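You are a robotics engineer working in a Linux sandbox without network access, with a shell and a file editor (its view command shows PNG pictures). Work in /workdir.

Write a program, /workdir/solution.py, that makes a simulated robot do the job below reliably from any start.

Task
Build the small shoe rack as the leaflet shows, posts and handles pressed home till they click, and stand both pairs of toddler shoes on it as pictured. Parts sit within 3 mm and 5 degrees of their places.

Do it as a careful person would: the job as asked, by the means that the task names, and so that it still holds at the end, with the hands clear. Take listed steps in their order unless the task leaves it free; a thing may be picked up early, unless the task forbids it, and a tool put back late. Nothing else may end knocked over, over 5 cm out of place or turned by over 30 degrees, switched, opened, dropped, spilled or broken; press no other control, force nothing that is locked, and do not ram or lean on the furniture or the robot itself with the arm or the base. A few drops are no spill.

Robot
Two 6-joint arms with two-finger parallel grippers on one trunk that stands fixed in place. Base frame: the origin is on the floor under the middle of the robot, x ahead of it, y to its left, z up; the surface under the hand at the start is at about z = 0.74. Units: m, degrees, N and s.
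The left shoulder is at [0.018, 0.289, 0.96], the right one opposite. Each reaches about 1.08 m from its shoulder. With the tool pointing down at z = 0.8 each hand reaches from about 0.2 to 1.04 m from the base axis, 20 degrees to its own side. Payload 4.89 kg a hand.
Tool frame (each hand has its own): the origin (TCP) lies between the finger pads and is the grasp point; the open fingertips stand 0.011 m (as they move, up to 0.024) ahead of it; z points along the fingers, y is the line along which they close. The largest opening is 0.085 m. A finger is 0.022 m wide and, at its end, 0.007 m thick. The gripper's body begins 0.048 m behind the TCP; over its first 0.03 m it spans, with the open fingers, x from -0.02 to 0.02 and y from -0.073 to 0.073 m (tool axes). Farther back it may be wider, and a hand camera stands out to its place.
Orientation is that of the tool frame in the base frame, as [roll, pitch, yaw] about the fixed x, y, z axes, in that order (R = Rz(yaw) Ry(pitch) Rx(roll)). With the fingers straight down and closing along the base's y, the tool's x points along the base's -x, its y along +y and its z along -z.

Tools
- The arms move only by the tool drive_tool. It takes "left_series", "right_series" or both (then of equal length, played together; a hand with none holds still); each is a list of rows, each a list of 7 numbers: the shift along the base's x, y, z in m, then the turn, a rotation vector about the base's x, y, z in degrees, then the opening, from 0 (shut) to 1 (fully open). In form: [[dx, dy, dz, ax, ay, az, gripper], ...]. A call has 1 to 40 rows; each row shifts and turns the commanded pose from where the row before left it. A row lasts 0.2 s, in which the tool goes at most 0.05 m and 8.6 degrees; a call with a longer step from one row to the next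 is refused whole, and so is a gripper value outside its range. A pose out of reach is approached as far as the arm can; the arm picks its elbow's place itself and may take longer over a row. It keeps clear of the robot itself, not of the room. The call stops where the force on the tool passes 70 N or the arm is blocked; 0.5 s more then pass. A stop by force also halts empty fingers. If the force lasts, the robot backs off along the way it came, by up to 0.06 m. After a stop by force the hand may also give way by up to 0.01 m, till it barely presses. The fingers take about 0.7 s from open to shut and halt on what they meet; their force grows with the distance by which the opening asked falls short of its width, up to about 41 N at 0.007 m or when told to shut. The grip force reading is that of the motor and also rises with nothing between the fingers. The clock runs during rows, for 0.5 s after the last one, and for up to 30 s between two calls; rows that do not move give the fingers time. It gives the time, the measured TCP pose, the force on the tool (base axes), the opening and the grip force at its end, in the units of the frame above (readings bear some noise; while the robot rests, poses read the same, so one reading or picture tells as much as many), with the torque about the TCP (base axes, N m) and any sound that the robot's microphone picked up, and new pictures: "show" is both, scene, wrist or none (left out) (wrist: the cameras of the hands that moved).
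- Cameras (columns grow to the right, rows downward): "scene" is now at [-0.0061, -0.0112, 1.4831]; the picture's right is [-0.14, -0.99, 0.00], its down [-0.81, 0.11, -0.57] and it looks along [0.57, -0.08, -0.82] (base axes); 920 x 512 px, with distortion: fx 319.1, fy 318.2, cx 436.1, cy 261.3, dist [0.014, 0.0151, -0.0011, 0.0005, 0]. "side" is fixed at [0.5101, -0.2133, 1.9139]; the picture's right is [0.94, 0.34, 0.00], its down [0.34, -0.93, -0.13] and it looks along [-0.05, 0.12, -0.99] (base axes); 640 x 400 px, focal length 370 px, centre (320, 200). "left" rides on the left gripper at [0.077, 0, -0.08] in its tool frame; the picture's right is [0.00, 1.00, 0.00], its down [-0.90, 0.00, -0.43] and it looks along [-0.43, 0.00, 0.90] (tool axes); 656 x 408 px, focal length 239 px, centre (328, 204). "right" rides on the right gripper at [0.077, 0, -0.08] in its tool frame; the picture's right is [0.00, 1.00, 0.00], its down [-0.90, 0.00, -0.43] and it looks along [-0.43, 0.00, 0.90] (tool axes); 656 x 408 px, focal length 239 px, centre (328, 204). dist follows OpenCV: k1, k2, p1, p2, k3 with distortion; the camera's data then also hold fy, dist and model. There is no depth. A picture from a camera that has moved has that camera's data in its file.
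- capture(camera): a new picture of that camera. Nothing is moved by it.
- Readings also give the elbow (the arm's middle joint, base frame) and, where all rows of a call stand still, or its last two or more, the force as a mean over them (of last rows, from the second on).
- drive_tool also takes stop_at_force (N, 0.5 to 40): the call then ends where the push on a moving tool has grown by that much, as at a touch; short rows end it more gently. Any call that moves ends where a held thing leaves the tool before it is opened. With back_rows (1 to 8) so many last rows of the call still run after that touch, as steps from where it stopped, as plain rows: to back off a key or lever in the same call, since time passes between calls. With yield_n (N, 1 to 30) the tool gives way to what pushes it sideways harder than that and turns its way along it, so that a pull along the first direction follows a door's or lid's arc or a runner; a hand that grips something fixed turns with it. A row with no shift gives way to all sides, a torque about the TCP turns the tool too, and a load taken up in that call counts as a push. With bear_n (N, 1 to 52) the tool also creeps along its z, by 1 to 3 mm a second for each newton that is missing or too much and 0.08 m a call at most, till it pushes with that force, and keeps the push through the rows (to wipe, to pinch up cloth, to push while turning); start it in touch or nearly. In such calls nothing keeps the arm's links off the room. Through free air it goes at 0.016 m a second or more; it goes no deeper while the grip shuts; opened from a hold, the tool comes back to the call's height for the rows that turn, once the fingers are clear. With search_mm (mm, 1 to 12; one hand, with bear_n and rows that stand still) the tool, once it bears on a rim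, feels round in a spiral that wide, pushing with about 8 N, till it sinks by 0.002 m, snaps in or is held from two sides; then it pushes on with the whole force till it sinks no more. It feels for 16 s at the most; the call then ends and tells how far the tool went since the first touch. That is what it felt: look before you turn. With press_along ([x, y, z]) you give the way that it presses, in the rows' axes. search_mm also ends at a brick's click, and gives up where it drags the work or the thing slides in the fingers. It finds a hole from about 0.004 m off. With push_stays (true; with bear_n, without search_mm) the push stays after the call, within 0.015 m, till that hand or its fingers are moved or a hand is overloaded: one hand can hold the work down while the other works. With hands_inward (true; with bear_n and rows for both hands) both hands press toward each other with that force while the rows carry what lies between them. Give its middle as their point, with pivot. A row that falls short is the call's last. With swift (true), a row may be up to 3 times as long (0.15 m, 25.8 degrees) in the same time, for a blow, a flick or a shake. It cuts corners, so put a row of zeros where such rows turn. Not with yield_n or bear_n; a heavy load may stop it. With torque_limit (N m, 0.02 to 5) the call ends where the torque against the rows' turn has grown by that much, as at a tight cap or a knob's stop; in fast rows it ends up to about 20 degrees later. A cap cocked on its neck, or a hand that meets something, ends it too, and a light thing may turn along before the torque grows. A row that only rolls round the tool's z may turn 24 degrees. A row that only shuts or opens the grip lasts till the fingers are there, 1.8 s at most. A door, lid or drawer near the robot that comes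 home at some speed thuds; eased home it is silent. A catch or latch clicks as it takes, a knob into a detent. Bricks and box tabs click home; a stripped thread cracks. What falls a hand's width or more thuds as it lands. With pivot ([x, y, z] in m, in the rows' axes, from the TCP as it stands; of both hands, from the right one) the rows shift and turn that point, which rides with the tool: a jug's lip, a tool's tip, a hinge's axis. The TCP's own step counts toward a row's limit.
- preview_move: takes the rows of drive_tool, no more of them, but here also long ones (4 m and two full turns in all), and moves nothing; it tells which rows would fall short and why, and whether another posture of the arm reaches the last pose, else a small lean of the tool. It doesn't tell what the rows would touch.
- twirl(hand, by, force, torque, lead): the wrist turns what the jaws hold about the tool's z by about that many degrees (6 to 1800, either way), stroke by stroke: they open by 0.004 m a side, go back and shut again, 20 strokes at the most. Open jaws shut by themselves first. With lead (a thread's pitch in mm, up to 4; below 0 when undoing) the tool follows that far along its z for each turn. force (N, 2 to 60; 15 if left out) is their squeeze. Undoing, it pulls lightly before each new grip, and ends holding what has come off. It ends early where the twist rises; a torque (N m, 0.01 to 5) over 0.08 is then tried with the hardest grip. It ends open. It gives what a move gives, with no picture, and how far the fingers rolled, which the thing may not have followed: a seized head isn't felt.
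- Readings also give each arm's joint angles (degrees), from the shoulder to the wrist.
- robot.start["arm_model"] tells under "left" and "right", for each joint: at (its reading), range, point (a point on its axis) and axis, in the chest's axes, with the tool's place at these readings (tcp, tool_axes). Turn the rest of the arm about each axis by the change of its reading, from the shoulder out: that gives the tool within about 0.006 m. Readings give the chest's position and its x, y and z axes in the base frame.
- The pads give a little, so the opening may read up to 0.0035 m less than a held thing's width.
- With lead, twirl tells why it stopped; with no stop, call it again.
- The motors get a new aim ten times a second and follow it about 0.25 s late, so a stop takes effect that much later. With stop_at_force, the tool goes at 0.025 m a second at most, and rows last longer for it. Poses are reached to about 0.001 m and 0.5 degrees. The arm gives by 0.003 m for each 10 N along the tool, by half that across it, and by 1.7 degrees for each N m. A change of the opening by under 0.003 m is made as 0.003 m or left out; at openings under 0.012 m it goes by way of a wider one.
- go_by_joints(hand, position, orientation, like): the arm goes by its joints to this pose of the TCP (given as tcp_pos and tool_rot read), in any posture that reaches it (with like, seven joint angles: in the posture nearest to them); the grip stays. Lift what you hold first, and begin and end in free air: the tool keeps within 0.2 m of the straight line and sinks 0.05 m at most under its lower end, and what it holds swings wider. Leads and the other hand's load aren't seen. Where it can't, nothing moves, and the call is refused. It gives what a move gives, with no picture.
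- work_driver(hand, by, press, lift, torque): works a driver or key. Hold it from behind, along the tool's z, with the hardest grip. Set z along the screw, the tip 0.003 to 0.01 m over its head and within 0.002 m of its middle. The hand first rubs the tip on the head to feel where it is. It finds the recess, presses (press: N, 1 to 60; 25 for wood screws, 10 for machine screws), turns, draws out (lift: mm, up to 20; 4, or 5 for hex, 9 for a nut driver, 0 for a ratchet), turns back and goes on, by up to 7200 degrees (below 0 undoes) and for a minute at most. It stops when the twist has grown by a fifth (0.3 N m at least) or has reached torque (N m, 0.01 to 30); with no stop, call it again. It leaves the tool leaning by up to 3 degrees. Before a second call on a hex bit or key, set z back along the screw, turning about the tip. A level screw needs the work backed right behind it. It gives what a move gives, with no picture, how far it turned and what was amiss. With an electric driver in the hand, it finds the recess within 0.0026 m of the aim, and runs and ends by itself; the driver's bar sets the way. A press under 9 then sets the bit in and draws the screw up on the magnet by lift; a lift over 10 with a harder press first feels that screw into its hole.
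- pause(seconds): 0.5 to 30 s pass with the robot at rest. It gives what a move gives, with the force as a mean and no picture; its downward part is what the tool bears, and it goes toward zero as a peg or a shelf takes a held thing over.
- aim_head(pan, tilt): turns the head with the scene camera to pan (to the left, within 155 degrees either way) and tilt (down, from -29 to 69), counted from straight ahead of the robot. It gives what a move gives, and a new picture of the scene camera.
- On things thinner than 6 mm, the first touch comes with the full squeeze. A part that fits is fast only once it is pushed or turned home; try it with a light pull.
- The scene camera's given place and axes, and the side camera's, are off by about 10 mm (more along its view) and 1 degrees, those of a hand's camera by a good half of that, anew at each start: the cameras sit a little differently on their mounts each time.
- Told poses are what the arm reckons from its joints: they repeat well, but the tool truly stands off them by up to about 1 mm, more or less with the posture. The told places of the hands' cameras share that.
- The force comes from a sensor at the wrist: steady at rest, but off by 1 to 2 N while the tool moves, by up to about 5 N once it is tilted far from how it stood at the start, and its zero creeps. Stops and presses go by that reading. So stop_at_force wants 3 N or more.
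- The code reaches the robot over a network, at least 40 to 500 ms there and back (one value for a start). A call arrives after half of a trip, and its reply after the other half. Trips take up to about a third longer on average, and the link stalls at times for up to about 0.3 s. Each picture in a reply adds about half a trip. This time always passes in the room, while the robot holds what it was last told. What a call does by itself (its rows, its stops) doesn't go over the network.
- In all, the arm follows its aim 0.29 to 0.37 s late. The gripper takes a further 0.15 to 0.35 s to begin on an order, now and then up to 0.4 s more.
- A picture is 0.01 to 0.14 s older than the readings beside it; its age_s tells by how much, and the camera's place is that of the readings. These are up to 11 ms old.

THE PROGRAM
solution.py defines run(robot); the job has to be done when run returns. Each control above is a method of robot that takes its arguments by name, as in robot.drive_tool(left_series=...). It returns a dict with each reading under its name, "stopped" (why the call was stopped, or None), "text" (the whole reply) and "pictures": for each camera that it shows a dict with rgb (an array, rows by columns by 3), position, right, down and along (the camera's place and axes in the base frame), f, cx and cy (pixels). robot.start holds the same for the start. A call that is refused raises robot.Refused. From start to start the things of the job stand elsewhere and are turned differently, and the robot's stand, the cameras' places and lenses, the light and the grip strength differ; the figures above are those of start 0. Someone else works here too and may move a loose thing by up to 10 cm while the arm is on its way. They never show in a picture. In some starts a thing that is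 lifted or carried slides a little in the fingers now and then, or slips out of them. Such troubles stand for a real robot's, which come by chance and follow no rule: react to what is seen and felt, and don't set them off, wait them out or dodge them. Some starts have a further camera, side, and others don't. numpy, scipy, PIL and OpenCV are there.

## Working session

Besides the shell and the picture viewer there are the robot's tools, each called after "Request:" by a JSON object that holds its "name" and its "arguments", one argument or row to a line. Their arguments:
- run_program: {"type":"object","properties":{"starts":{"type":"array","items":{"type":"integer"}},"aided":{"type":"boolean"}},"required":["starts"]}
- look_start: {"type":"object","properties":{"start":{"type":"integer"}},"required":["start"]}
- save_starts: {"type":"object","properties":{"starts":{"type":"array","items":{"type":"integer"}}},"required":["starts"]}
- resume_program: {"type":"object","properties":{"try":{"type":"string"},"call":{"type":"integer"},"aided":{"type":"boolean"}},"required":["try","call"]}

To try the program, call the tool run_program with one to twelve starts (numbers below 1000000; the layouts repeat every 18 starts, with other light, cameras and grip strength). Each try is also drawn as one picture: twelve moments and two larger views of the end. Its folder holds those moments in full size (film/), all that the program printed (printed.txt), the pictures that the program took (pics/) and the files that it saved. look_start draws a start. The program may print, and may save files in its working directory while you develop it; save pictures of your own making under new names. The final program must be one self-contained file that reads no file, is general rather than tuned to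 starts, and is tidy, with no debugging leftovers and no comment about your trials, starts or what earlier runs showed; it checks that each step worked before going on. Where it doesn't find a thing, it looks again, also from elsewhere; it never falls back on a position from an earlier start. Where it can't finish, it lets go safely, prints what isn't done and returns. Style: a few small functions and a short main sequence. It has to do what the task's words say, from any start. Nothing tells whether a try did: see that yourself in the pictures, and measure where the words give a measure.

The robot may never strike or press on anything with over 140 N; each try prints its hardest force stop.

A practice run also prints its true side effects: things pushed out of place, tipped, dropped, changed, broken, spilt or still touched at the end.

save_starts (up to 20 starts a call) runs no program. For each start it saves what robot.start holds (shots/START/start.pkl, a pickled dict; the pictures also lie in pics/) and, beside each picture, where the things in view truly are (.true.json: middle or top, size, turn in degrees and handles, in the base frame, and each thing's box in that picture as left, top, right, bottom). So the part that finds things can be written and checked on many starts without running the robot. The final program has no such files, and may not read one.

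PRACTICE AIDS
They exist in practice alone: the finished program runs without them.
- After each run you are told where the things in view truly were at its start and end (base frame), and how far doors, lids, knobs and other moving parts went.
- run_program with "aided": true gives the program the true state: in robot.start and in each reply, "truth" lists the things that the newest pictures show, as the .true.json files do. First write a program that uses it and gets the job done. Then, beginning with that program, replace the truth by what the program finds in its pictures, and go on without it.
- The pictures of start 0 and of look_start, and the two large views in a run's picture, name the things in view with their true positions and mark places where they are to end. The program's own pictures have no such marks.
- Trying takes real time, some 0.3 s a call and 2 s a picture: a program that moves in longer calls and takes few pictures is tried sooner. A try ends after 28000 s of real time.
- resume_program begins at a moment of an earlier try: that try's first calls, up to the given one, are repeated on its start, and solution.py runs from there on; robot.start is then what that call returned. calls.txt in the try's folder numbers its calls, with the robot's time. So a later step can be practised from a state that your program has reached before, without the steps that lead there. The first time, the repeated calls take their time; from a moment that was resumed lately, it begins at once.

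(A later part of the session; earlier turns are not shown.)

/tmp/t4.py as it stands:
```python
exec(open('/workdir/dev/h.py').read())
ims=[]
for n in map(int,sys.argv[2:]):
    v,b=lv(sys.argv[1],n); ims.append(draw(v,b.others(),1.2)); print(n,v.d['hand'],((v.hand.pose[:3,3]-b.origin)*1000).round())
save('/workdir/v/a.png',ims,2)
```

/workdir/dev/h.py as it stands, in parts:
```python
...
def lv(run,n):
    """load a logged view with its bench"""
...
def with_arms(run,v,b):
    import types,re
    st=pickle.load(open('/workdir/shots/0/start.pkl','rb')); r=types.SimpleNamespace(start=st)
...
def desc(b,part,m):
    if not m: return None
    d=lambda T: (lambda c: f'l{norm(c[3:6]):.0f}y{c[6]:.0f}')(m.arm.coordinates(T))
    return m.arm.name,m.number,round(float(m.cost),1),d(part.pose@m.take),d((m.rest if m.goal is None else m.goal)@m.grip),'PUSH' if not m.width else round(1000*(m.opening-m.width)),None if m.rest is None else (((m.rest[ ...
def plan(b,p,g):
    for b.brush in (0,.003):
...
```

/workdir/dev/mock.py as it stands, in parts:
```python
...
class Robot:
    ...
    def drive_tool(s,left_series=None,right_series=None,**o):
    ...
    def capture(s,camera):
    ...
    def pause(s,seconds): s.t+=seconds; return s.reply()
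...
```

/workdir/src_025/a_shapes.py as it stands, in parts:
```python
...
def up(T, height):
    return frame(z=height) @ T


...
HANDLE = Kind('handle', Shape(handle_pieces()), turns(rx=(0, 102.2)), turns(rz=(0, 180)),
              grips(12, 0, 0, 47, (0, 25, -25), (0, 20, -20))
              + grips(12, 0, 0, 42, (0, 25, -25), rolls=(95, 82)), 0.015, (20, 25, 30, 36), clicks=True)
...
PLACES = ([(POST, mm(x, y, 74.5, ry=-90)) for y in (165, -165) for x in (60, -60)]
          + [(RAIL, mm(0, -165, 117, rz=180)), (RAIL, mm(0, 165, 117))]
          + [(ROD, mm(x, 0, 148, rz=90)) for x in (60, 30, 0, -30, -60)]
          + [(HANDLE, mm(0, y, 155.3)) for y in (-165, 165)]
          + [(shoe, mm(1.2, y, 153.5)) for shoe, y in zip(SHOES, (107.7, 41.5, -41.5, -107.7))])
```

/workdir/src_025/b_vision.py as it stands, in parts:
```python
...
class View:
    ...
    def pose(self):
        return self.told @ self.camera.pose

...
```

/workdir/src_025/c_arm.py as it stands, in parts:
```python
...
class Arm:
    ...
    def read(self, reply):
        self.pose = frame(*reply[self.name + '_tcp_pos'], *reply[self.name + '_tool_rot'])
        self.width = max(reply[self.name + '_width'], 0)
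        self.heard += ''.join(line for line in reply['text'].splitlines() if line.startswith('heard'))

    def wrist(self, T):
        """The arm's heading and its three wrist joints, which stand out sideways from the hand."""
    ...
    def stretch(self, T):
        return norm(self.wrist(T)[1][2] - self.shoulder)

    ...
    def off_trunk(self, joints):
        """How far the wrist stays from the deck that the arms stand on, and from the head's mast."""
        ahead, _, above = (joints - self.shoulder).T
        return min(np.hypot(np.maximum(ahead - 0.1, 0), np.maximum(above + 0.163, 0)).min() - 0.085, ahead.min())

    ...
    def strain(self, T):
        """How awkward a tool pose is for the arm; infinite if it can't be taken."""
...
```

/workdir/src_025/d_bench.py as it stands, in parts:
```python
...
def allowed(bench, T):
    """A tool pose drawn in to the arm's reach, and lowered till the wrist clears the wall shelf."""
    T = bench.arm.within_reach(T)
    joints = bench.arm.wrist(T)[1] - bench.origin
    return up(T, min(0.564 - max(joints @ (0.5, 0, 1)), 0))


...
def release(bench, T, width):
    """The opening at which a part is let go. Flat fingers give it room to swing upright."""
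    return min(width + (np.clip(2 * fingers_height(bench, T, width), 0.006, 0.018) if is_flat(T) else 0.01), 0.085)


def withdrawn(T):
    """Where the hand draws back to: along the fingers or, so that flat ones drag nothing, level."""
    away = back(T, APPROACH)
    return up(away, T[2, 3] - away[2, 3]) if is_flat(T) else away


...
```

```bash
cd /workdir; cat src/b_vision.py; ls runs/025_start90; sh dev/lg.sh 025_start90 "^\[20[0-9]" 40 200
```

```text
# ---------------------------------------------------------------- pictures

class Camera:
    """What is learnt about a hand's camera: how it sits on its mount, and its colour balance."""

    def __init__(self):
        self.pose, self.grey = np.eye(4), None


class View:
    """One picture of a hand's camera."""

    def __init__(self, picture, camera, hand):
        self.camera, self.hand = camera, hand
        self.told = frame(*picture['position'])
        self.told[:3, :3] = Rotation.from_matrix(
            np.c_[picture['right'], picture['down'], picture['along']]).as_matrix()
        self.lens = np.array([[picture['f'], 0, picture['cx'] - 0.5],
                              [0, picture['f'], picture['cy'] - 0.5], [0, 0, 1]])
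        self.rgb = picture['rgb'].astype(np.float32)
        self.size = self.rgb.shape[1::-1]
        if camera.grey is None:
            camera.grey = mat_colour(self.rgb)
        r, g, b = (self.rgb / camera.grey).transpose(2, 0, 1)
        self.tint = dict(blue=b - r, white=np.minimum(r, b), pink=(r + b) / 2 - g, teal=g - r)
        total, least = (r + g + b) / 3 + 0.1, np.minimum(np.minimum(r, g), b)
        ground = cv2.medianBlur(np.clip(100 * least, 90, 160).astype(np.uint8), 71) / np.float32(100)
        self.likeness = {colour: np.clip(value, -1, 1) for colour, value in dict(
            blue=np.minimum(b - r - 0.35 * total, 2 * (b - 1.15 * g)) / total * 6,
            white=np.minimum(least / ground - 1.22, 3 * (least / total - 0.72)) * 5,
            pink=np.minimum(r - g - 0.15 * total, 2 * (b - g)) / total * 10,
            teal=np.minimum(g - r - 0.3 * total, 2 * (1.2 * g - b)) / total * 6,
            wood=np.minimum(r - b - 0.3 * total, 3 * (g - b)) / total * 8).items()}
        for colour in ('pink', 'teal'):
            self.likeness[colour] = cv2.morphologyEx(
                cv2.medianBlur(self.likeness[colour], 3), cv2.MORPH_CLOSE, np.ones((19, 19)))

    @property
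    def pose(self):
        return self.told @ self.camera.pose

    def project(self, points):
        """The pixels and the depths of points."""
        q = apply(inv(self.pose), points)
        return (q @ self.lens.T)[:, :2] / np.maximum(q[:, 2:], 1e-3), q[:, 2]

    def cast(self, things, pixels):
        """The depth and the colour of what the models put at these pixels."""
        rays = np.c_[pixels, np.ones(len(pixels))] @ inv(self.lens).T @ self.pose[:3, :3].T
        depth, colour = np.full(len(rays), np.inf), np.full(len(rays), '', object)

        def within(corners):
            spots = self.project(apply(thing.pose, corners))[0]
            return np.flatnonzero(((pixels >= spots.min(0)) & (pixels <= spots.max(0))).all(1))

        for thing in [self.hand, *things]:
            eye, ways = apply(inv(thing.pose), self.pose[:3, 3]), rays @ thing.pose[:3, :3]
            for piece in thing.shape.pieces if len(within(thing.shape.bounds)) else []:
                i = within(piece.corners)
                slope = ways[i] @ piece.planes[:, :3].T + 1e-12
                reach = -(piece.planes[:, :3] @ eye + piece.planes[:, 3]) / slope
                entry = np.where(slope < 0, reach, 0).max(1)
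                hit = (entry > 0) & (entry < np.minimum(np.where(slope > 0, reach, np.inf).min(1), depth[i]))
                depth[i[hit]], colour[i[hit]] = entry[hit], piece.colour
        return depth, colour

    def clues(self, things):
        """For each colour, the pixels' votes for a further thing of that colour, and their weights.
        Where a known thing is, only a colour that it doesn't have can count."""
        covered = {colour: np.zeros(self.size[::-1], np.uint8) for colour in [None, *self.likeness]}
        for thing in [self.hand, *things]:
            for piece in thing.shape.pieces:
                spots, depth = self.project(apply(thing.pose, piece.corners))
                if depth.min() > 0.001:
                    cv2.fillConvexPoly(covered[piece.colour], cv2.convexHull(spots.round().astype(np.int32)), 1)
        free, clues = cv2.dilate(sum(covered.values()), np.ones((3, 3))) == 0, {}
        for colour, likeness in self.likeness.items():
            weight = free | (likeness > 0) & (cv2.dilate(covered[colour] + covered[None], np.ones((7, 7))) == 0)
            clues[colour] = np.dstack([likeness * weight, weight])
        return clues

    def flatten(self, image, grid, size):
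        """An image of this view, laid onto the plane whose cells `grid` takes to the base frame."""
        to_pixels = self.lens @ (inv(self.pose) @ grid)[:3, [0, 1, 3]]
        return cv2.warpPerspective(image, to_pixels, size, flags=cv2.INTER_LINEAR | cv2.WARP_INVERSE_MAP)

    def outline(self, thing, others, step=4):
        """Visible points on the border of each colour of a thing, with their outward normals."""
        points, normals, colours = [np.zeros((0, 3))], [np.zeros((0, 2))], []
        for piece in thing.shape.pieces:
            corners = apply(thing.pose, piece.corners)
            spots, depth = self.project(corners)
            if piece.colour and depth.min() > 0.01:
                a = cv2.convexHull(spots.astype(np.float32), returnPoints=False)[:, 0]
                b = np.roll(a, -1)
                sides = spots[b] - spots[a]
                way = np.r_[0, np.cumsum(norm(sides, axis=1))]
                e, f = np.divmod(np.interp(np.arange(step / 2, way[-1], step), way, range(len(way))), 1)
                e = e.astype(int)
                f = (f * depth[a[e]] / (f * depth[a[e]] + (1 - f) * depth[b[e]]))[:, None]
                points.append(corners[a[e]] * (1 - f) + corners[b[e]] * f)
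                normals.append(sides[e, ::-1] * (1, -1) / np.diff(way)[e, None])
                colours += [piece.colour] * len(e)
        points, normals, colours = np.vstack(points), np.vstack(normals), np.array(colours, object)
        pixels, depth = self.project(points)
        probes = np.vstack([pixels + offset * normals for offset in (-1, 0.3, 3)])
        there, hue = (a.reshape(3, -1) for a in self.cast([thing, *others], probes))
        seen = (hue[0] == colours) & (hue[1:] != colours).all(0) & np.not_equal(hue[2], None)
        seen &= (there[1] > depth) & (there[2] > depth - 0.003)
        seen &= ((pixels > 4) & (pixels < np.subtract(self.size, 5))).all(1)
        return points[seen], normals[seen], colours[seen]

    def edges(self, thing, others, reach):
        """Outline points, how far (px) the picture's edge lies outside each (nan where there
        is none within reach), and how that changes per metre that the point moves.
        What fades into shadow is left out: the undersides, and all between the fingers."""
        points, normals, colours = self.outline(thing, others)
        pixels, depth = self.project(points)
        offsets = np.arange(-reach - 2, reach + 2.1, 0.5)
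        profile = np.zeros((len(points), len(offsets)))
        for colour, aside in product(set(colours), (-1, 0, 1)):
            i = colours == colour
            line = (pixels + aside * normals[:, ::-1] * (-1, 1))[i, None] + offsets[:, None] * normals[i, None]
            profile[i] += cv2.remap(self.tint[colour], line.astype(np.float32), None, cv2.INTER_LINEAR,
                                    borderMode=cv2.BORDER_REPLICATE) / 3
        fall, offsets = profile[:, :-4] - profile[:, 4:], offsets[3:-3]
        a, b, c = fall[:, :-2], fall[:, 1:-1], fall[:, 2:]
        peaks = np.where((b >= a) & (b >= c) & (b > 0.09), b * np.exp(-0.5 * (offsets / reach) ** 2), 0)
        best = np.arange(len(points)), peaks.argmax(1)
        miss = offsets[best[1]] + (0.25 * (a - c) / np.minimum(a - 2 * b + c, -1e-6))[best]
        miss[peaks[best] == 0] = np.nan
        slant = ((pixels - self.lens[:2, 2]) * normals).sum(1)
        pulls = np.c_[normals * self.lens[0, 0], -slant] / depth[:, None] @ self.pose[:3, :3].T
        lit = pulls[:, 2] > -thing.shape.lit * norm(pulls, axis=1)
        lit &= (abs(apply(inv(self.hand.pose), points)) > (0.015, 0.025, 0.024)).any(1)
        return points[lit], miss[lit], pulls[lit]


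def mat_colour(rgb):
    """The commonest dull colour in a picture of the whole work."""
    pixels = cv2.blur(rgb, (5, 5))[:rgb.shape[0] // 2].reshape(-1, 3)
    pixels = pixels[np.ptp(pixels, axis=1) < 0.35 * pixels.max(1)]
    colour = np.median(pixels, axis=0)
    for _ in range(10):
        colour = pixels[norm(pixels - colour, axis=1) < 0.25 * norm(colour)].mean(0)
    return colour


def leverage(about, points, pulls):
    """Pixels gained per mm and per degree of a small move in the frame `about`."""
    points, pulls = apply(inv(about), points), pulls @ about[:3, :3]
    return np.c_[pulls / 1000, np.radians(np.cross(points, pulls))]


def adjust(rows, misses, play, drift, reach):
    """A robust least squares step, with each unknown held near its first value within its play."""
    found = ~np.isnan(misses)
    rows, misses, step = rows[found], misses[found], np.zeros(len(play))
    hold = 1 / np.square(play)
    for scale in (reach / 2, reach / 4, reach / 5, reach / 5):
        weighted = rows.T / (1 + ((misses - rows @ step) / scale) ** 2) / 4
        step = np.linalg.solve(weighted @ rows + np.diag(hold), weighted @ misses - hold * drift)
    return step


def refine(views, thing, others, play, reaches=(6, 4, 2.5), about=None):
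    """Moves a thing's model onto the edges in the pictures. `play` says how far (mm, degrees)
    it is likely to be off along and about the axes of the frame `about`."""
    about = frame(*thing.middle()) if about is None else about
    drift = np.zeros(6)
    for reach in reaches:
        points, misses, pulls = map(np.concatenate, zip(*(view.edges(thing, others, reach) for view in views)))
        step = adjust(leverage(about, points, pulls), misses, play, drift, reach)
        moved = about @ twist(step[:3] / 1000, step[3:])
        thing.pose, about, drift = moved @ inv(about) @ thing.pose, moved, drift + step


def support(views, thing, others, tolerance=None):
    """The share of a thing's outline that lies on an edge; each picture may be a little off as a whole."""
    left = []
    for view in views:
        _, misses, pulls = view.edges(thing, others, 3)
        rows = pulls @ view.pose[:3, :2] / 1000
        left += list(misses - rows @ adjust(rows, misses, (1, 1), 0, 4))
    return np.sum(np.abs(left) < (tolerance or (1.9 if thing.shape.soft else 1.5))) / (len(left) + 5)


def clash(thing, others):
    """How deep a thing reaches into the others."""
    return -min([0] + [piece.gap(skin) for other in others for skin in [apply(inv(other.pose), thing.skin())]
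                       for piece in other.shape.pieces])


def settle(views, thing, others, flat=False):
    """Fits a thing as it rests or, where that is clearly better, tilted; gives its support.
    One that should stand `flat` is taken to do so unless that fits badly."""
    give = (2, 4, 4) if thing.shape.soft and not flat else (0.05, 0.05, 0.05)
    refine(views, thing, others, (10, 10, *give, 10), (10, 8, 6, 4, 3, 2.5) if thing.shape.soft else (6, 4, 2.5))
    score, tilted = support(views, thing, others), Thing(thing.shape, thing.pose)
    if thing.kind and 0.3 < score < (0.65 if flat else 0.9):
        refine(views, tilted, others, (10, 10, 6, 8, 8, 10), (8, 6, 4, 3, 2.5))
        better = support(views, tilted, others)
        if better > score + 0.08 and clash(tilted, others) < clash(thing, others) + 0.001:
            thing.pose, score = tilted.pose, better
    return score


def calibrate(views, tier):
    """Finds how the cameras sit on the hands, and the tier, from many views of the tier."""
    cameras = list({id(view.camera): view.camera for view in views}.values())
    play = np.r_[20, 20, 10, 0.01, 0.01, 3, np.tile([6, 6, 6, 0.7, 0.7, 0.7], len(cameras))]
    drift, ends = np.zeros(len(play)), Shape([piece for piece in TIER.pieces if piece.colour == 'blue'])
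    for reach in (14, 12, 9, 6, 4, 3, 2.5):
        tier.shape, rows, misses = ends if reach > 5 else TIER, [], []
        for view in views:
            points, miss, pulls = view.edges(tier, [], reach)
            own = -leverage(view.pose, points, pulls)
            rows.append(np.hstack([leverage(tier.pose, points, pulls)]
                                  + [own * (camera is view.camera) for camera in cameras]))
            misses.append(miss)
        step = adjust(np.vstack(rows), np.concatenate(misses), play, drift, reach)
        drift += step
        for item, part in zip([tier, *cameras], step.reshape(-1, 6)):
            item.pose = item.pose @ twist(part[:3] / 1000, part[3:])


CELL, RIM = 0.004, 50


def guesses(clues, shape, rests, corner, size):
    """The few poses at which the shape's marks get the most votes from the views' clues.
    It is tried in each rest and heading on a level grid of `size` cells that begins at `corner`."""
    colours, marks = zip(*shape.marks)

    @cache
    def layer(colour, level):
        grid = frame(*corner + CELL * np.array([-RIM, -RIM, level])) @ np.diag([CELL, CELL, 1, 1])
        votes = sum(view.flatten(clue[colour], grid, np.add(size, 2 * RIM)) for view, clue in clues.items())
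        return (votes[..., 0] - 0.15) / (votes[..., 1] + 0.5)

    def peaks(pose):
        pose[:2, 3] -= apply(pose, shape.middle)[:2]
        cells = (apply(pose, marks) / CELL).round().astype(int) + (RIM, RIM, 0)
        scores = sum(layer(colour, k)[j:j + size[1], i:i + size[0]] for colour, (i, j, k) in zip(colours, cells))
        for _ in range(4):
            _, score, _, cell = cv2.minMaxLoc(scores)
            cv2.circle(scores, cell, 8, -len(marks), -1)
            yield score / len(marks), frame(*corner + CELL * np.r_[cell, 0]) @ pose

    found = []
    for rest in rests:
        steps = int(np.ptp(apply(rest, marks)[:, :2], axis=0).max() / 0.024) * 10 + 1
        tried = [peak for yaw in np.linspace(0, 360, steps, endpoint=False) for peak in peaks(frame(rz=yaw) @ rest)]
        for _ in range(5):
            found += sorted(tried, key=lambda guess: -guess[0])[:1]
            tried = [guess for guess in tried if misfit(guess[1], found[-1][1], shape) > 0.025]
    found.sort(key=lambda guess: -guess[0])
    return [pose for score, pose in found[:12 + len(rests) // 2] if score > max(found[0][0] - 0.35, -0.2)]


def misfit(a, b, shape):
    """How far a corner of the shape's bounds moves, at the most, between two poses."""
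    return norm(apply(a, shape.bounds) - apply(b, shape.bounds), axis=1).max()


def lying(shape, turn, level):
    """The pose of a shape that is turned so and rests on this level."""
    return up(turn, level - apply(turn, shape.skin)[:, 2].min())


def filling(clues, thing):
    """The mean vote, from -1 to 1, for those of a thing's marks that it doesn't hide itself."""
    colours, marks = zip(*thing.shape.marks)
    votes = np.array([-0.15, 0.5]) * len(marks)
    for view, clue in clues.items():
        pixels = view.project(apply(thing.pose, marks))[0].round().astype(int)
        for (u, v), colour, shown in zip(pixels, colours, view.cast([thing], pixels)[1]):
            if colour == shown and 0 <= u < view.size[0] and 0 <= v < view.size[1]:
                votes += clue[colour][v, u]
    return votes[0] / votes[1]
calls.txt
film
film.png
log.txt
pics
printed.txt
solution.py
v001.pkl
v002.pkl
v003.pkl
v004.pkl
v005.pkl
v006.pkl
v007.pkl
v008.pkl
v009.pkl
v010.pkl
v011.pkl
v012.pkl
v013.pkl
v014.pkl
v015.pkl
v016.pkl
v017.pkl
v018.pkl
v019.pkl
v020.pkl
v021.pkl
v022.pkl
v023.pkl
v024.pkl
v025.pkl
v026.pkl
v027.pkl
v028.pkl
v029.pkl
v030.pkl
v031.pkl
v032.pkl
v033.pkl
v034.pkl
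v035.pkl
v036.pkl
v037.pkl
v038.pkl
v039.pkl
v040.pkl
v041.pkl
v042.pkl
v043.pkl
v044.pkl
v045.pkl
v046.pkl
v047.pkl
v048.pkl
v049.pkl
v050.pkl
v051.pkl
v052.pkl
v053.pkl
v054.pkl
v055.pkl
v056.pkl
v057.pkl
v058.pkl
v059.pkl
v060.pkl
v061.pkl
v062.pkl
v063.pkl
v064.pkl
v065.pkl
v066.pkl
v067.pkl
v068.pkl
v069.pkl
v070.pkl
v071.pkl
v072.pkl
v073.pkl
v074.pkl
v075.pkl
v076.pkl
v077.pkl
v078.pkl
v079.pkl
v080.pkl
v081.pkl
v082.pkl
v083.pkl
v084.pkl
v085.pkl
v086.pkl
v087.pkl
v088.pkl
v089.pkl
v090.pkl
v091.pkl
v092.pkl
v093.pkl
[200 t511] ! ['the right tool went since the first touch: [-0.0029, 0.0011, -0.0061]', 'stopped in row 3 (right hand): it sank and bears again, or is held from two sides; ']
[201 t513] ! ['heard: snap']
[201 t513] seat True heard: snap [-1.7, -1.6, 28.7]
[203 t517] DONE handle
[203 t517] MOVE handle right 5.3 [-183.9 -136.6 9.8] l7y-9 l75y-90 ('via', ([-253.4, -255.2, 0. ]))
[205 t526] confirm handle [62] True 0.96 
[207 t528] confirm handle [63] True 0.95 
[209 t534] picked w12.0 [ 0.4 -0.5 0.2]
[211 t543] lower 3 gap 4.6 [-1.1, 1.2, 1.3]
[215 t554] confirm handle [64] False 0.27 
[215 t554] MISHAP the handle is not where it was let go
[230 t580] search handle 1 [('handle', ([-267.9, -255.1, 23.9]), -100, 0, '')]
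[230 t580] survey 70 lost []
[230 t580] MOVE handle right 0.8 [-267.9 -255.1 23.9] l0y80 l0y-0 
[233 t601] confirm handle [71] True 0.97 
[235 t603] confirm handle [72] True 0.97 
[238 t610] picked w11.6 [0.1 0.5 1.9]
[240 t615] inhand 73 [-0.2 -0.4 -0.2] [-0. 0.3 0.1] 0.79 
[241 t618] lower 4 gap 7.4 [-0.3, 0.1, 0.6]
[242 t621] lower 15 gap 1.3 [-0.8, -0.1, 2.6]
[243 t623] ! ['heard: snap']
[243 t623] seat True heard: snap [-4.6, 0.0, 24.7]
[245 t627] DONE handle
[245 t627] MOVE left pink shoe right 0.3 [ -2.1 276.5 33.7] l5y4 l0y-0 
[247 t630] confirm left pink shoe [74] True 0.87 
[249 t633] confirm left pink shoe [75] True 0.85 
[251 t640] picked w37.2 [0.2 0.1 2.7]
[253 t644] inhand 76 [ 0.2 -0.7 0.4] [ 4.2 -1.2 1.3] 0.87 
[254 t648] lower 4 gap -0.8 [-0.2, 0.0, 0.3]
[254 t648] seat True [-0.2, 0.0, 0.3]
[258 t654] confirm left pink shoe [77] True 0.77 
[258 t654] in_place True [-0.3 0.3 0. ] [ 0. -0. -0.9]
[258 t654] DONE left pink shoe
[258 t654] MOVE right pink shoe left 2.6 [-203.1 420.6 33. ] l4y170 l0y-0 
[261 t666] confirm right pink shoe [78] True 0.78 
[263 t669] confirm right pink shoe [79] True 0.84 
[265 t676] picked w37.6 [-0. 0.2 1.1]
[267 t683] inhand 80 [-0.2 -0.3 -1. ] [ 0.6 0.8 -0.6] 0.76 
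[268 t687] lower 4 gap 1.4 [-0.9, 0.7, 1.1]
[268 t687] seat True [-0.9, 0.7, 1.1]
```

```bash
cd /workdir; python /tmp/t4.py 025_start90 63 64 71 72 2>&1 | tail -2; cat runs/025_start90/printed.txt | head -20 | cut -c1-250
```

```text
71 right [-271. -271.  173.]
72 right [-268. -255.   96.]
handle: the handle is not where it was let go; looking again
```

View /workdir/v/a.png

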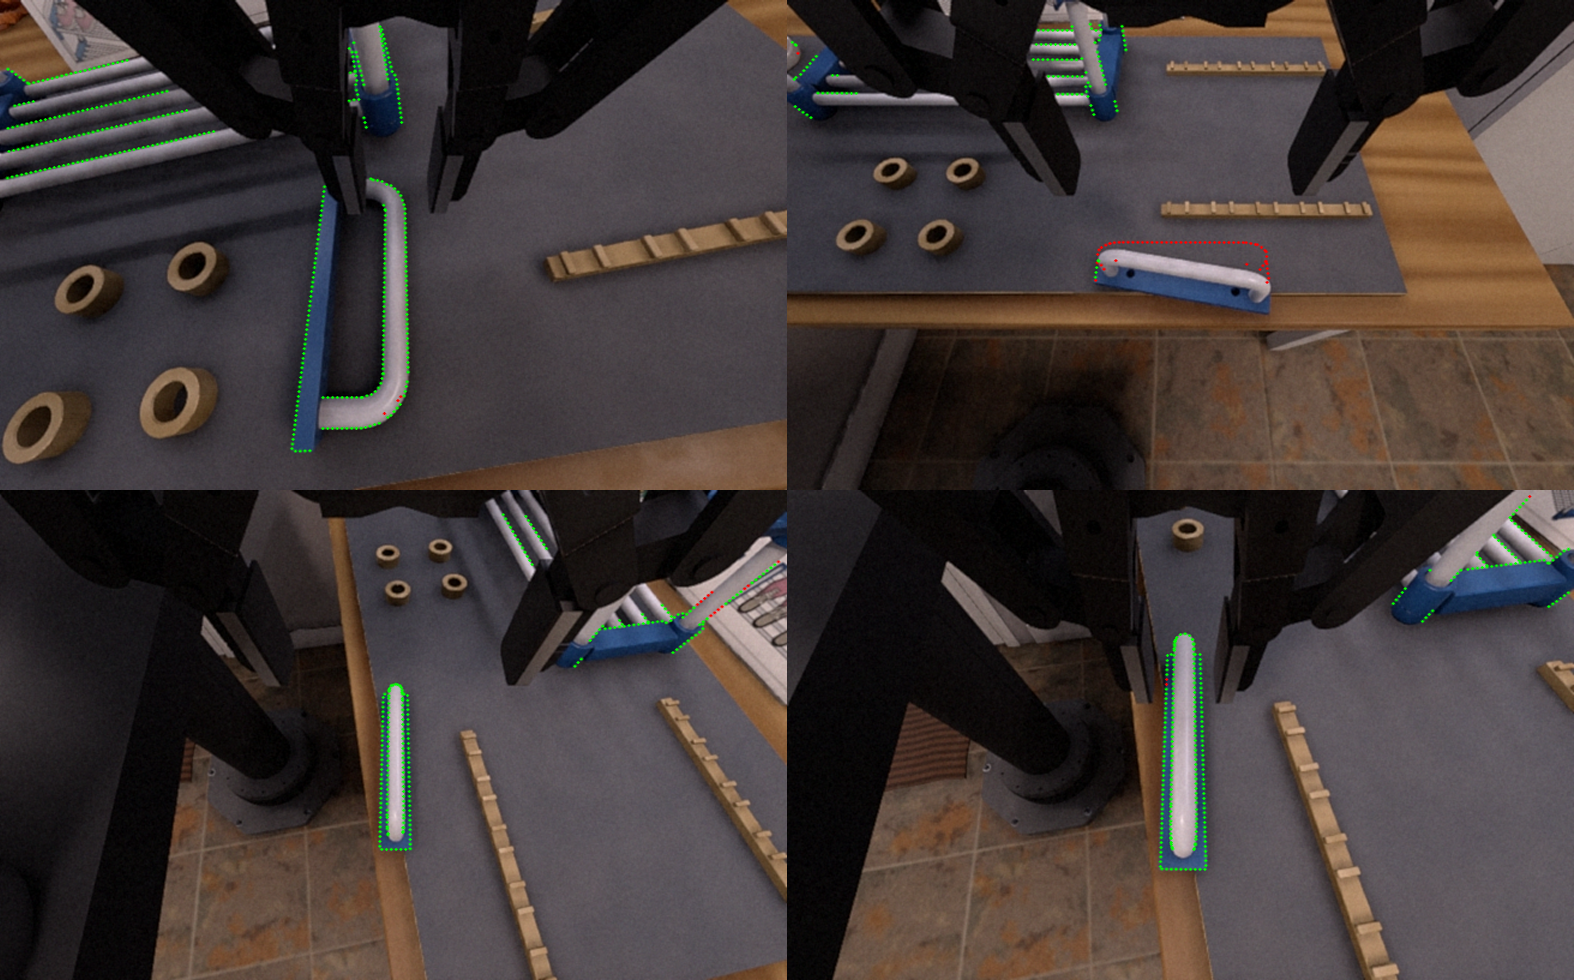

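View /workdir/runs/025_start90/film.png

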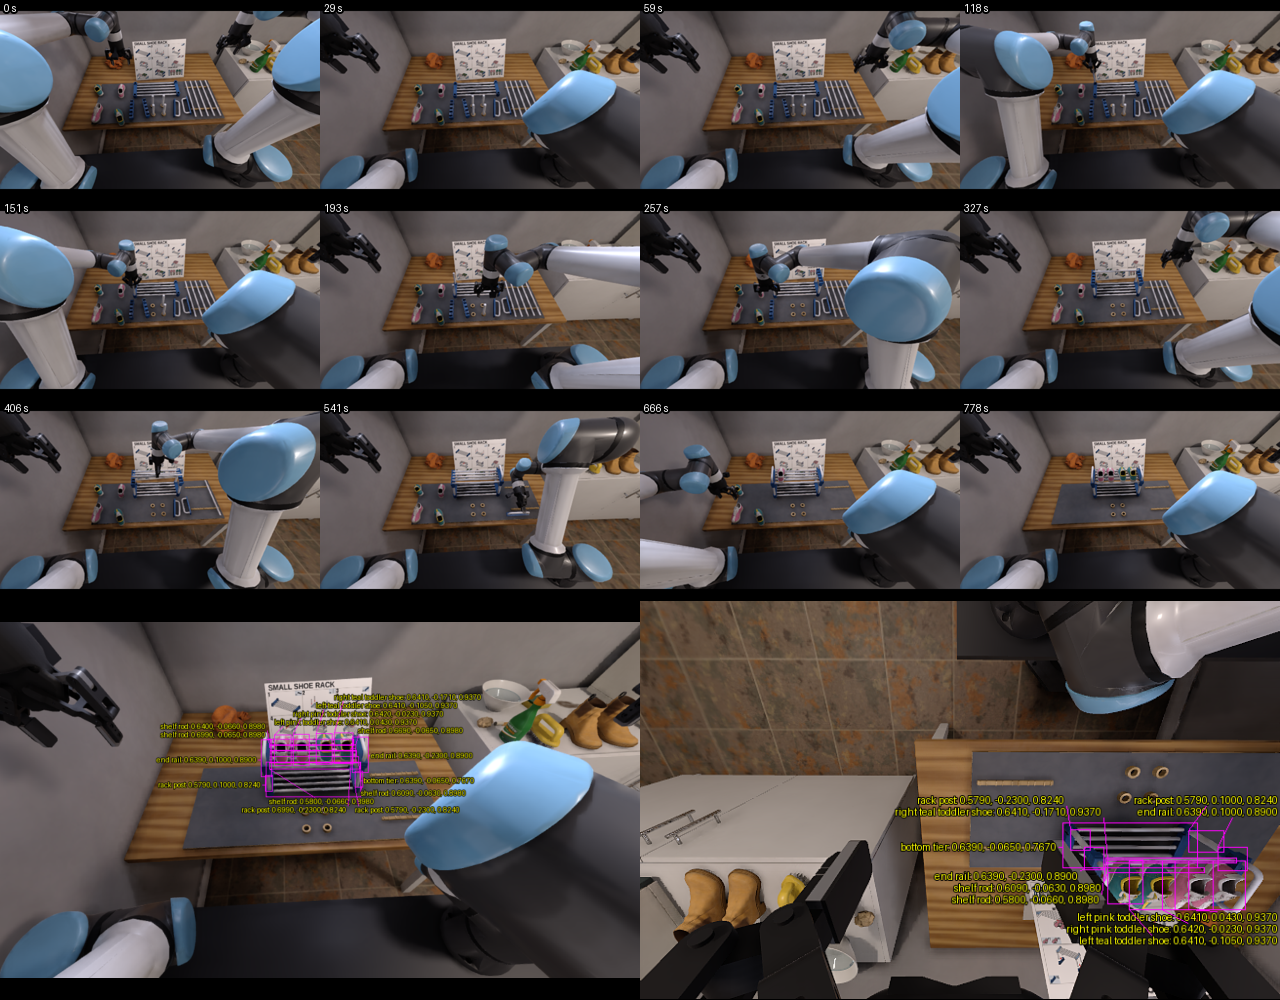

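```bash
cd /workdir; for d in runs/019_start* runs/025_start*; do grep -A12 "('via'" $d/log.txt | grep MOVE | head -8 | sed "s/^/$(basename $d) /" | cut -c1-150; done | head -70
```

```text
019_start45 [210 t566] MOVE handle right 3.2 [-228.  -162.7    9.8] l7y9 l75y-0 ('via', array([-177.9, -114.8,    0. ]))
019_start45 [222 t602] MOVE handle left 0.3 [-179.  -113.7   23.9] l0y0 l0y-1 
019_start46 [210 t505] MOVE handle right 5.4 [-194.  -210.2    9.8] l7y8 l75y-90 ('via', array([-244.9, -280.1,    0. ]))
019_start46 [222 t537] MOVE handle right 0.7 [-251.5 -280.5   24.4] l0y86 l0y-0 
019_start51 [96 t275] MOVE end rail right -1.5 [-187.1  180.7   22.7] l0y1 l0y-0 ('via', array([-183.2,  110. ,    0. ]))
019_start51 [108 t309] MOVE end rail left 1.3 [-182.1  110.9   22.7] l0y-180 l0y1 
019_start52 [92 t240] MOVE post right 1.5 [-173.9   85.5   29. ] l20y83 l0y-0 ('via', array([-183. ,   78.7,    8. ]))
019_start52 [104 t275] MOVE post right 5.7 [-183.   75.    8.] l30y0 l60y-59 
019_start52 [122 t316] MOVE post left 6.5 [ -57.1 -166.1   74.4] l60y-29 l30y-0 ('via', array([-93. , 353.7,   8. ]))
019_start52 [135 t353] MOVE post left 5.0 [-94.2 354.3   8. ] l30y0 l60y61 
019_start53 [94 t241] MOVE end rail left -1.4 [-180.9  186.4   22.7] l0y-1 l0y-0 ('via', array([-176.1,  112.1,    0. ]))
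019_start53 [106 t269] MOVE end rail left 1.5 [-174.1  112.6   22.7] l0y-180 l0y-1 
019_start54 [177 t423] MOVE handle right 4.3 [-164.9 -203.1    9.8] l7y-1 l75y-0 ('via', array([ -86.6, -214.3,    0. ]))
019_start54 [189 t453] MOVE handle right 2.4 [ -86.5 -213.7   23.9] l20y-0 l20y-0 
019_start54 [221 t515] MOVE handle right 5.3 [-184.2 -135.7    9.8] l7y-9 l75y-90 ('via', array([-252.8, -253.1,    0. ]))
019_start54 [234 t550] MOVE handle right 0.5 [-267.  -252.8   24.2] l0y80 l0y-0 
019_start61 [222 t516] MOVE handle right 4.1 [-220.2  -87.7    9.8] l7y178 l75y-0 ('via', array([-175. , -116.1,    0. ]))
019_start61 [234 t554] MOVE handle right 0.0 [-174.9 -114.9   23.9] l0y-1 l0y1 
025_start87 [97 t252] MOVE end rail right -1.5 [-187.3  180.4   22.8] l0y1 l0y-0 ('via', array([-183.3,  110. ,    0. ]))
025_start87 [109 t286] MOVE end rail left 1.3 [-182.9  110.    22.8] l0y-180 l0y1 
025_start89 [96 t241] MOVE end rail left -1.4 [-181.4  186.5   22.7] l0y-1 l0y-0 ('via', array([-191. ,  112.8,    0. ]))
025_start89 [108 t268] MOVE end rail left 1.0 [-190.7  112.9   22.7] l0y-180 l0y-1 
025_start90 [176 t449] MOVE handle right 4.4 [-163.8 -203.4    9.8] l7y-1 l75y0 ('via', array([ -87.2, -216.4,    0. ]))
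025_start90 [188 t483] MOVE handle right 2.4 [ -87.1 -215.4   23.9] l20y0 l20y0 
025_start90 [203 t517] MOVE handle right 5.3 [-183.9 -136.6    9.8] l7y-9 l75y-90 ('via', array([-253.4, -255.2,    0. ]))
025_start90 [230 t580] MOVE handle right 0.8 [-267.9 -255.1   23.9] l0y80 l0y-0 
025_start93 [189 t439] MOVE handle right 2.9 [-216.8 -199.2    9.8] l7y2 l75y45 ('via', array([-212.8, -165.6,    0. ]))
025_start93 [202 t473] MOVE handle right 0.3 [-213.5 -164.9   23.9] l0y45 l0y0 
025_start94 [191 t469] MOVE handle right 3.7 [-175.6  -87.9    9.8] l7y-17 l75y45 ('via', array([-184.9, -142.9,    0. ]))
025_start94 [203 t504] MOVE handle right 0.5 [-185.8 -141.8   23.9] l0y45 l0y-0 
```

```bash
cd /workdir; sed -n 208,217p runs/025_start90/calls.txt | cut -c1-330; cat dev/log.py | head -80
```

```text
208 532.4 s drive_tool
209 534.0 s drive_tool
210 540.5 s drive_tool
211 543.4 s drive_tool
212 544.9 s drive_tool
213 547.5 s drive_tool
214 554.3 s drive_tool
215 554.5 s capture
216 556.0 s drive_tool
217 557.8 s drive_tool


# ---- development logging only
import pickle as _pk, time as _time, traceback as _tb
_LOG=open('log.txt','w',buffering=1); _S=dict(n=0,calls=0,t=0,truth={},bench=None)
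def _log(*a): _LOG.write(f"[{_S['calls']} t{_S['t']:.0f}] "+' '.join(str(x) for x in a)+'\n')
np.set_printoptions(precision=1,suppress=True,linewidth=200)
_read=Arm.read
def _r(self,reply):
    _read(self,reply); _S['t']=reply['time_s']; _S['calls']+=1; self.force=reply[self.name+'_ft_force']
    ex=[l for l in reply['text'].splitlines() if not l.startswith(('left_','right_','chest','head','time_s','stop')) and 'joints allow' not in l]
    if reply['stopped'] and 'as much as was asked' not in reply['stopped']: ex.append(reply['stopped'].replace('(the readings are from after the stop)','').replace('the commanded pose is now the measured one','')[:200])
    if ex: _log('   !',ex)
Arm.read=_r
def _look(self):
    r=self.robot.capture(camera=self.name); _S['calls']+=1; _S['n']+=1; _S['truth']=r.get('truth') or []
    v=View(r['pictures'][self.name],self.camera,Thing(hand_shape(round(1000*self.width)),self.pose)); v.n=_S['n']
    b=_S['bench']
    _pk.dump(dict(pic={**r['pictures'][self.name],'rgb':cv2.imencode('.png',r['pictures'][self.name]['rgb'])[1]},truth=_S['truth'],hand=self.name,pose=self.pose,width=self.width,cam=(self.camera.pose,self.camera.grey),
        rack=b.rack.pose,built=_S.setdefault('built',[]),parts=[(p.kind.name,p.pose) for p in b.parts],shoes=[(p.kind.name,p.pose) for p in b.shoes.values()],holders=[(h.shape is RING,h.pose) for h in b.holders],origin=b.origin,wall=b.wall,area=b.area),open(f"v{_S['n']:03}.pkl",'wb'))
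    return v
Arm.look=_look
def _err(t):
    key={'post':'rack post','rod':'shelf rod'}.get(t.kind.name,t.kind.name.replace(' shoe','')) if t.kind else 'bottom tier'
    m=t.middle() if t.kind else apply(t.pose,TIER.middle)
    c=[x for x in _S['truth'] if key in x['name']]
    if not c: return ''
    x=min(c,key=lambda x:norm(m-x['centre'])); return f"err {(m-x['centre'])*1000} {wrap(2*(heading(t.pose)-x['yaw']+(90 if not t.kind or t.kind is RAIL else 0)))/2:.1f} tilt {angle(t.pose[:3,0 if t.kind is POST else 2],UP):.0f}/{x['tilt']}"
def _wrap(name,after):
    f=globals()[name]
    def g(*a,**k):
        try: r=f(*a,**k)
        except (Mishap,Failure) as e:
            if name in('bring','choose'): _log('MISHAP',e)
            raise
        after(r,*a,**k); return r
    globals()[name]=g
_settle=settle
def settle(v,t,o,*a): _S['score']=_settle(v,t,o,*a); return _S['score']
_wrap('confirm',lambda r,b,v,t,**k: len(v)<3 and _log('  confirm',t.kind.name if t.kind else 'rack',[x.n for x in v],r,f"{_S['score']:.2f}",_err(t)))
_wrap('search',lambda r,b,v,l,st,least: _log('  search',l[0].kind.name,len(st),[(r.kind.name,(r.middle()-b.origin)*1000,round(heading(r.pose)),round(angle(r.pose[:3,2],UP)),_err(r)) for r in l if r.pose is not None]))
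def _d(arm,T): c=arm.coordinates(T); return f'l{norm(c[3:6]):.0f}y{c[6]:.0f}'
_wrap('survey',lambda r,*a,**k: _log('  survey',_S['n'],'lost',[p.kind.name for p in _S['bench'].parts if p.pose is None]))
_wrap('bring',lambda *a: 0)
_wrap('choose',lambda r,b,k,g: _log('MOVE',k.name,r[1].arm.name,f'{r[1].cost:.1f}',(r[0].middle()-b.origin)*1000,_d(r[1].arm,r[0].pose@r[1].take),_d(r[1].arm,r[1].goal@r[1].grip) if r[1].width else 'PUSH','' if r[1].rest is None else ('via',(r[1].rest[:3,3]-b.origin)*1000)))
_wrap('pick_up',lambda r,b,p,m: _log('  picked',f'w{m.arm.width*1000:.1f}',(inv(m.arm.pose)@p.pose)[:3,3]*1000-inv(m.grip)[:3,3]*1000))
_sih=see_in_hand
def see_in_hand(b,v,p):
    a=inv(v.hand.pose)@p.pose; m=apply(a,p.shape.middle)
    try: _sih(b,v,p)
    finally: c=inv(v.hand.pose)@p.pose; _log('  inhand',v.n,(apply(c,p.shape.middle)-m)*1000,turn_of(c@inv(a)),f'{support([v],p,b.others(p)):.2f}',_err(p))
_wrap('lower',lambda r,a,p,g,f: _log('  lower',f,f'gap {r*1000:.1f}',a.force))
_wrap('seat',lambda r,a,p,g: _log('  seat',r,a.heard,a.force))
_wrap('press_home',lambda r,b,p: _log('  press',r))
_wrap('in_place',lambda r,b,p,pl,lim: _log('  in_place',r,min(((inv(b.rack.pose@pl@t)@p.pose)[:3,3]*1000 for t in p.kind.twins),key=norm),min((turn_of(inv(b.rack.pose@pl@t)@p.pose) for t in p.kind.twins),key=norm)))
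_wrap('calibrate',lambda r,v,t: _log('calibrated',t.pose[:3,3]*1000,[np.r_[a.camera.pose[:3,3]*1000,turn_of(a.camera.pose)] for a in _S['bench'].arms],support(v,t,[]).round(2),_err(t)))
_wrap('find_wall',lambda r,b,v: _log('wall',round(b.wall-b.origin[1],3)))
_bi=Bench.tick_off
def _b(self,part,step): _bi(self,part,step); _log('DONE',part.kind.name); part.kind.shoe or _S['built'].append((part.kind.name,PLACES[step][1]))
Bench.tick_off=_b
_init=Bench.__init__
def _i(self,robot): _init(self,robot); _S['bench']=self; _S['calls']=0
Bench.__init__=_i
_run=run
def run(robot):
    try: _run(robot)
    except Exception: _log(_tb.format_exc()); raise
    _log('END cpu',round(_time.process_time()))
```

```bash
cd /workdir; cat dev/h.py | head -70; ls dev
```

```text
import sys,pickle,time,glob,os
for f in sorted(glob.glob('/workdir/src/[a-z]_*.py')): exec(compile(open(f).read(),f,'exec'))
np.set_printoptions(precision=2,suppress=True,linewidth=200)
STARTS=(0,4,5,6,7,9,11,12,13,14,15,17)
def loadv(f,cams):
    d=pickle.load(open(f,'rb')); h=d['hand']; st=d['state']
    v=View(d['pic'],cams[h],Thing(hand_shape(round(1000*st[h+'_width'])),frame(*st[h+'_tcp_pos'],*st[h+'_tool_rot'])))
    v.truth=d['truth']; return v
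def draw(view,things,sc=1.5,hand=False):
    im=cv2.resize(np.clip(view.rgb*(2.5 if hand else 1),0,255).astype(np.uint8),None,fx=sc,fy=sc,interpolation=cv2.INTER_CUBIC)
    for t in things:
        P,miss,_=view.edges(t,[o for o in things if o is not t],2.5)
        for a,m in zip((view.project(P)[0]+.5)*sc-.5,miss): cv2.circle(im,tuple(np.round(a*16).astype(int).tolist()),14,(0,255,0) if abs(m)<1.5 else (255,0,0),-1,cv2.LINE_AA,4)
    if hand:
        for p in view.hand.shape.pieces:
            q=view.project(apply(view.hand.pose,p.corners))[0]
            cv2.polylines(im,[cv2.convexHull(np.clip(q*sc,-5000,5000).astype(np.int32))],True,(255,255,0),1)
    return im
def save(name,ims,cols=2):
    ims=[i[::-1,::-1] for i in ims]
    h=max(i.shape[0] for i in ims); w=max(i.shape[1] for i in ims)
    W=np.zeros((h*((len(ims)+cols-1)//cols),w*cols,3),np.uint8)
    for n,i in enumerate(ims): W[n//cols*h:n//cols*h+i.shape[0],n%cols*w:n%cols*w+i.shape[1]]=i
    cv2.imwrite(name,W[...,::-1])
cal=pickle.load(open('/workdir/v/cal.pkl','rb'))
def cams_of(s):
    c={}
    for k,(p,g) in cal[s][0].items(): c[k]=Camera(); c[k].pose=p; c[k].grey=g
    return c

KINDS={k.name:k for k in [POST,RAIL,ROD,HANDLE,*SHOES]}
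def lv(run,n):
    """load a logged view with its bench"""
    import types
    d=pickle.load(open(f'/workdir/runs/{run}/v{n:03}.pkl','rb'))
    cam=Camera(); cam.pose,cam.grey=d['cam']
    v=View({**d['pic'],'rgb':cv2.imdecode(d['pic']['rgb'],1)},cam,Thing(hand_shape(round(1000*d['width'])),d['pose'])); v.truth=d['truth']; v.d=d
    b=Bench.__new__(Bench); b.origin,b.wall=d['origin'],d['wall']; b.area=d.get('area') or (d['origin'] is not None and (d['origin'][:2]+(-.26,-.43),d['origin'][:2]+(.075,.43)))
    b.rack=Thing(Shape(TIER.pieces+[p.moved(pl) for k,pl in d['built'] for p in KINDS[k].shape.pieces]),d['rack'])
    b.parts=[Thing(KINDS[k].shape,p,KINDS[k]) for k,p in d['parts']]
    b.shoes={13+SHOES.index(KINDS[k]):Thing(KINDS[k].shape,p,KINDS[k]) for k,p in d.get('shoes',[])}; b.failed=[]; b.brush=0
    b.holders=[Thing(RING if r else STANDS,p) for r,p in d['holders']]
    return v,b

def with_arms(run,v,b):
    import types,re
    st=pickle.load(open('/workdir/shots/0/start.pkl','rb')); r=types.SimpleNamespace(start=st)
    b.arms=[Arm(r,'left'),Arm(r,'right')]; b.arm=b.arms[v.d['hand']=='right']; b.arms[0].wall=b.wall; return b
def desc(b,part,m):
    if not m: return None
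    d=lambda T: (lambda c: f'l{norm(c[3:6]):.0f}y{c[6]:.0f}')(m.arm.coordinates(T))
    return m.arm.name,m.number,round(float(m.cost),1),d(part.pose@m.take),d((m.rest if m.goal is None else m.goal)@m.grip),'PUSH' if not m.width else round(1000*(m.opening-m.width)),None if m.rest is None else (((m.rest[:3,3]-b.origin)*1000).round(),round(heading(m.rest)),m.goal is not None and round(angle(m.goal[:3,2],UP)))
def plan(b,p,g):
    for b.brush in (0,.003):
        if m:=direct_move(b,p,p.pose,g) or detour(b,p,p.pose,g) or detour(b,p,p.pose,g,2) or longer_detour(b,p,p.pose,g) or push_free(b,p,p.pose,g): return m
base.py
bench_plan.py
bench_search.py
cal_test.py
cal_test2.py
cases.py
e1.py
e2.py
e3.py
e4.py
e5.py
e6.py
ed.py
ends.py
geo.py
h.py
lg.sh
log.py
m1.py
m2.py
m3.py
m4.py
m5.py
m6.py
m7.py
m8.py
m9.py
mk.sh
mock.py
mont.py
motion.py
probe.py
rand_plan.py
shoe.npy
stress.py
t0.py
t1.py
t10.py
t11.py
t2.py
t3.py
t4.py
t5.py
t6.py
t7.py
t8.py
t9.py
u1.py
```

```bash
cd /workdir; pkill -f rand_plan; cat /tmp/rp1 | grep -c . ; grep FAIL /tmp/rp1 | cut -c1-200; cat > /tmp/q1.py <<'E'
exec(open('/workdir/dev/h.py').read())
v,b=lv('025_start90',63); with_arms('',v,b)
p=[p for p in b.parts if p.kind is HANDLE][0]
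g=b.rack.pose@PLACES[11][1]
for st in (11,12):
  m=plan(b,p,b.rack.pose@PLACES[st][1]); print(desc(b,p,m))
  if m.rest is not None:
    T=m.goal@m.grip; print(T,'\n',withdrawn(T)[:3,3],allowed(b,withdrawn(T))[:3,3]); a=m.arm
    for X in (T,withdrawn(T),up(withdrawn(T),.05)): print(a.wrist(X),a.stretch(X),a.off_trunk(a.wrist(X)[1]), a.strain(X))
    print(release(b,T,.012), b.area, b.origin)
E
OMP_NUM_THREADS=1 python /tmp/q1.py
```

```text
26
1005 [548.  95.] ['DROP post', 'via post', 'DROP end rail', 'FAIL no end rail is within grasp'] 199
('right', 27, 5.3, 'l7y-9', 'l75y-90', 15, (array([-253., -255.,    0.]), 90, 20))
[[ 0.    0.26 -0.97  0.39]
 [ 1.   -0.    0.   -0.35]
 [-0.   -0.97 -0.26  0.8 ]
 [ 0.    0.    0.    1.  ]] 
 [ 0.44 -0.35  0.8 ] [ 0.44 -0.35  0.8 ]
(np.float64(-6.093115205766699), array([[ 0.62, -0.35,  0.86],
       [ 0.6 , -0.34,  0.96],
       [ 0.58, -0.48,  0.96]])) 0.5256657972413067 0.3677460561345161 4.250000000000001
(np.float64(-5.603821117236557), array([[ 0.67, -0.35,  0.86],
       [ 0.65, -0.34,  0.96],
       [ 0.63, -0.48,  0.96]])) 0.5748766282462529 0.414214191883043 4.250000000000001
(np.float64(-5.603821117236557), array([[ 0.67, -0.35,  0.91],
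       [ 0.65, -0.34,  1.01],
       [ 0.63, -0.48,  1.01]])) 0.5769777170996002 0.4326243403310219 4.250000000000001
0.03 (array([ 0.37, -0.44]), array([0.71, 0.34])) [ 0.64 -0.06  0.75]
('right', 27, 5.3, 'l7y-9', 'l75y-90', 15, (array([-253., -255.,    0.]), 90, 20))
[[ 0.    0.26 -0.97  0.39]
 [ 1.   -0.    0.   -0.35]
 [-0.   -0.97 -0.26  0.8 ]
 [ 0.    0.    0.    1.  ]] 
 [ 0.44 -0.35  0.8 ] [ 0.44 -0.35  0.8 ]
(np.float64(-6.093115205766699), array([[ 0.62, -0.35,  0.86],
       [ 0.6 , -0.34,  0.96],
       [ 0.58, -0.48,  0.96]])) 0.5256657972413067 0.3677460561345161 4.250000000000001
(np.float64(-5.603821117236557), array([[ 0.67, -0.35,  0.86],
       [ 0.65, -0.34,  0.96],
       [ 0.63, -0.48,  0.96]])) 0.5748766282462529 0.414214191883043 4.250000000000001
(np.float64(-5.603821117236557), array([[ 0.67, -0.35,  0.91],
       [ 0.65, -0.34,  1.01],
       [ 0.63, -0.48,  1.01]])) 0.5769777170996002 0.4326243403310219 4.250000000000001
0.03 (array([ 0.37, -0.44]), array([0.71, 0.34])) [ 0.64 -0.06  0.75]
```

```bash
cd /workdir; cp solution.py /tmp/sol_log.py; cat > solution.py <<'E'
import numpy as np, cv2
def run(robot):
    n=[0]
    def snap(r=None):
        p=robot.capture(camera='right'); n[0]+=1
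        cv2.imwrite(f'p{n[0]}.png',p['pictures']['right']['rgb'][...,::-1])
        r=r or p
        print(n[0],r['right_tcp_pos'],r['right_tool_rot'],r['right_ft_force'],r['right_width'],r['right_joint angles'],r['stopped'],[l for l in r['text'].splitlines() if 'heard' in l])
    snap()
    g=0.03/0.085
    snap(robot.drive_tool(right_series=[[0,0,0,0,0,0,g]]))
    snap(robot.pause(seconds=1))
    snap(robot.drive_tool(right_series=[[0.05/3,0,0,0,0,0,g]]*1+[[0,0,0,0,0,0,g]]))
    snap(robot.drive_tool(right_series=[[0.05/3,0,0,0,0,0,g]]*2+[[0,0,0,0,0,0,g]]))
    snap(robot.drive_tool(right_series=[[0,0,0.05/3,0,0,0,g]]*3+[[0,0,0,0,0,0,g]]))
E
```

```text
(no output)
```

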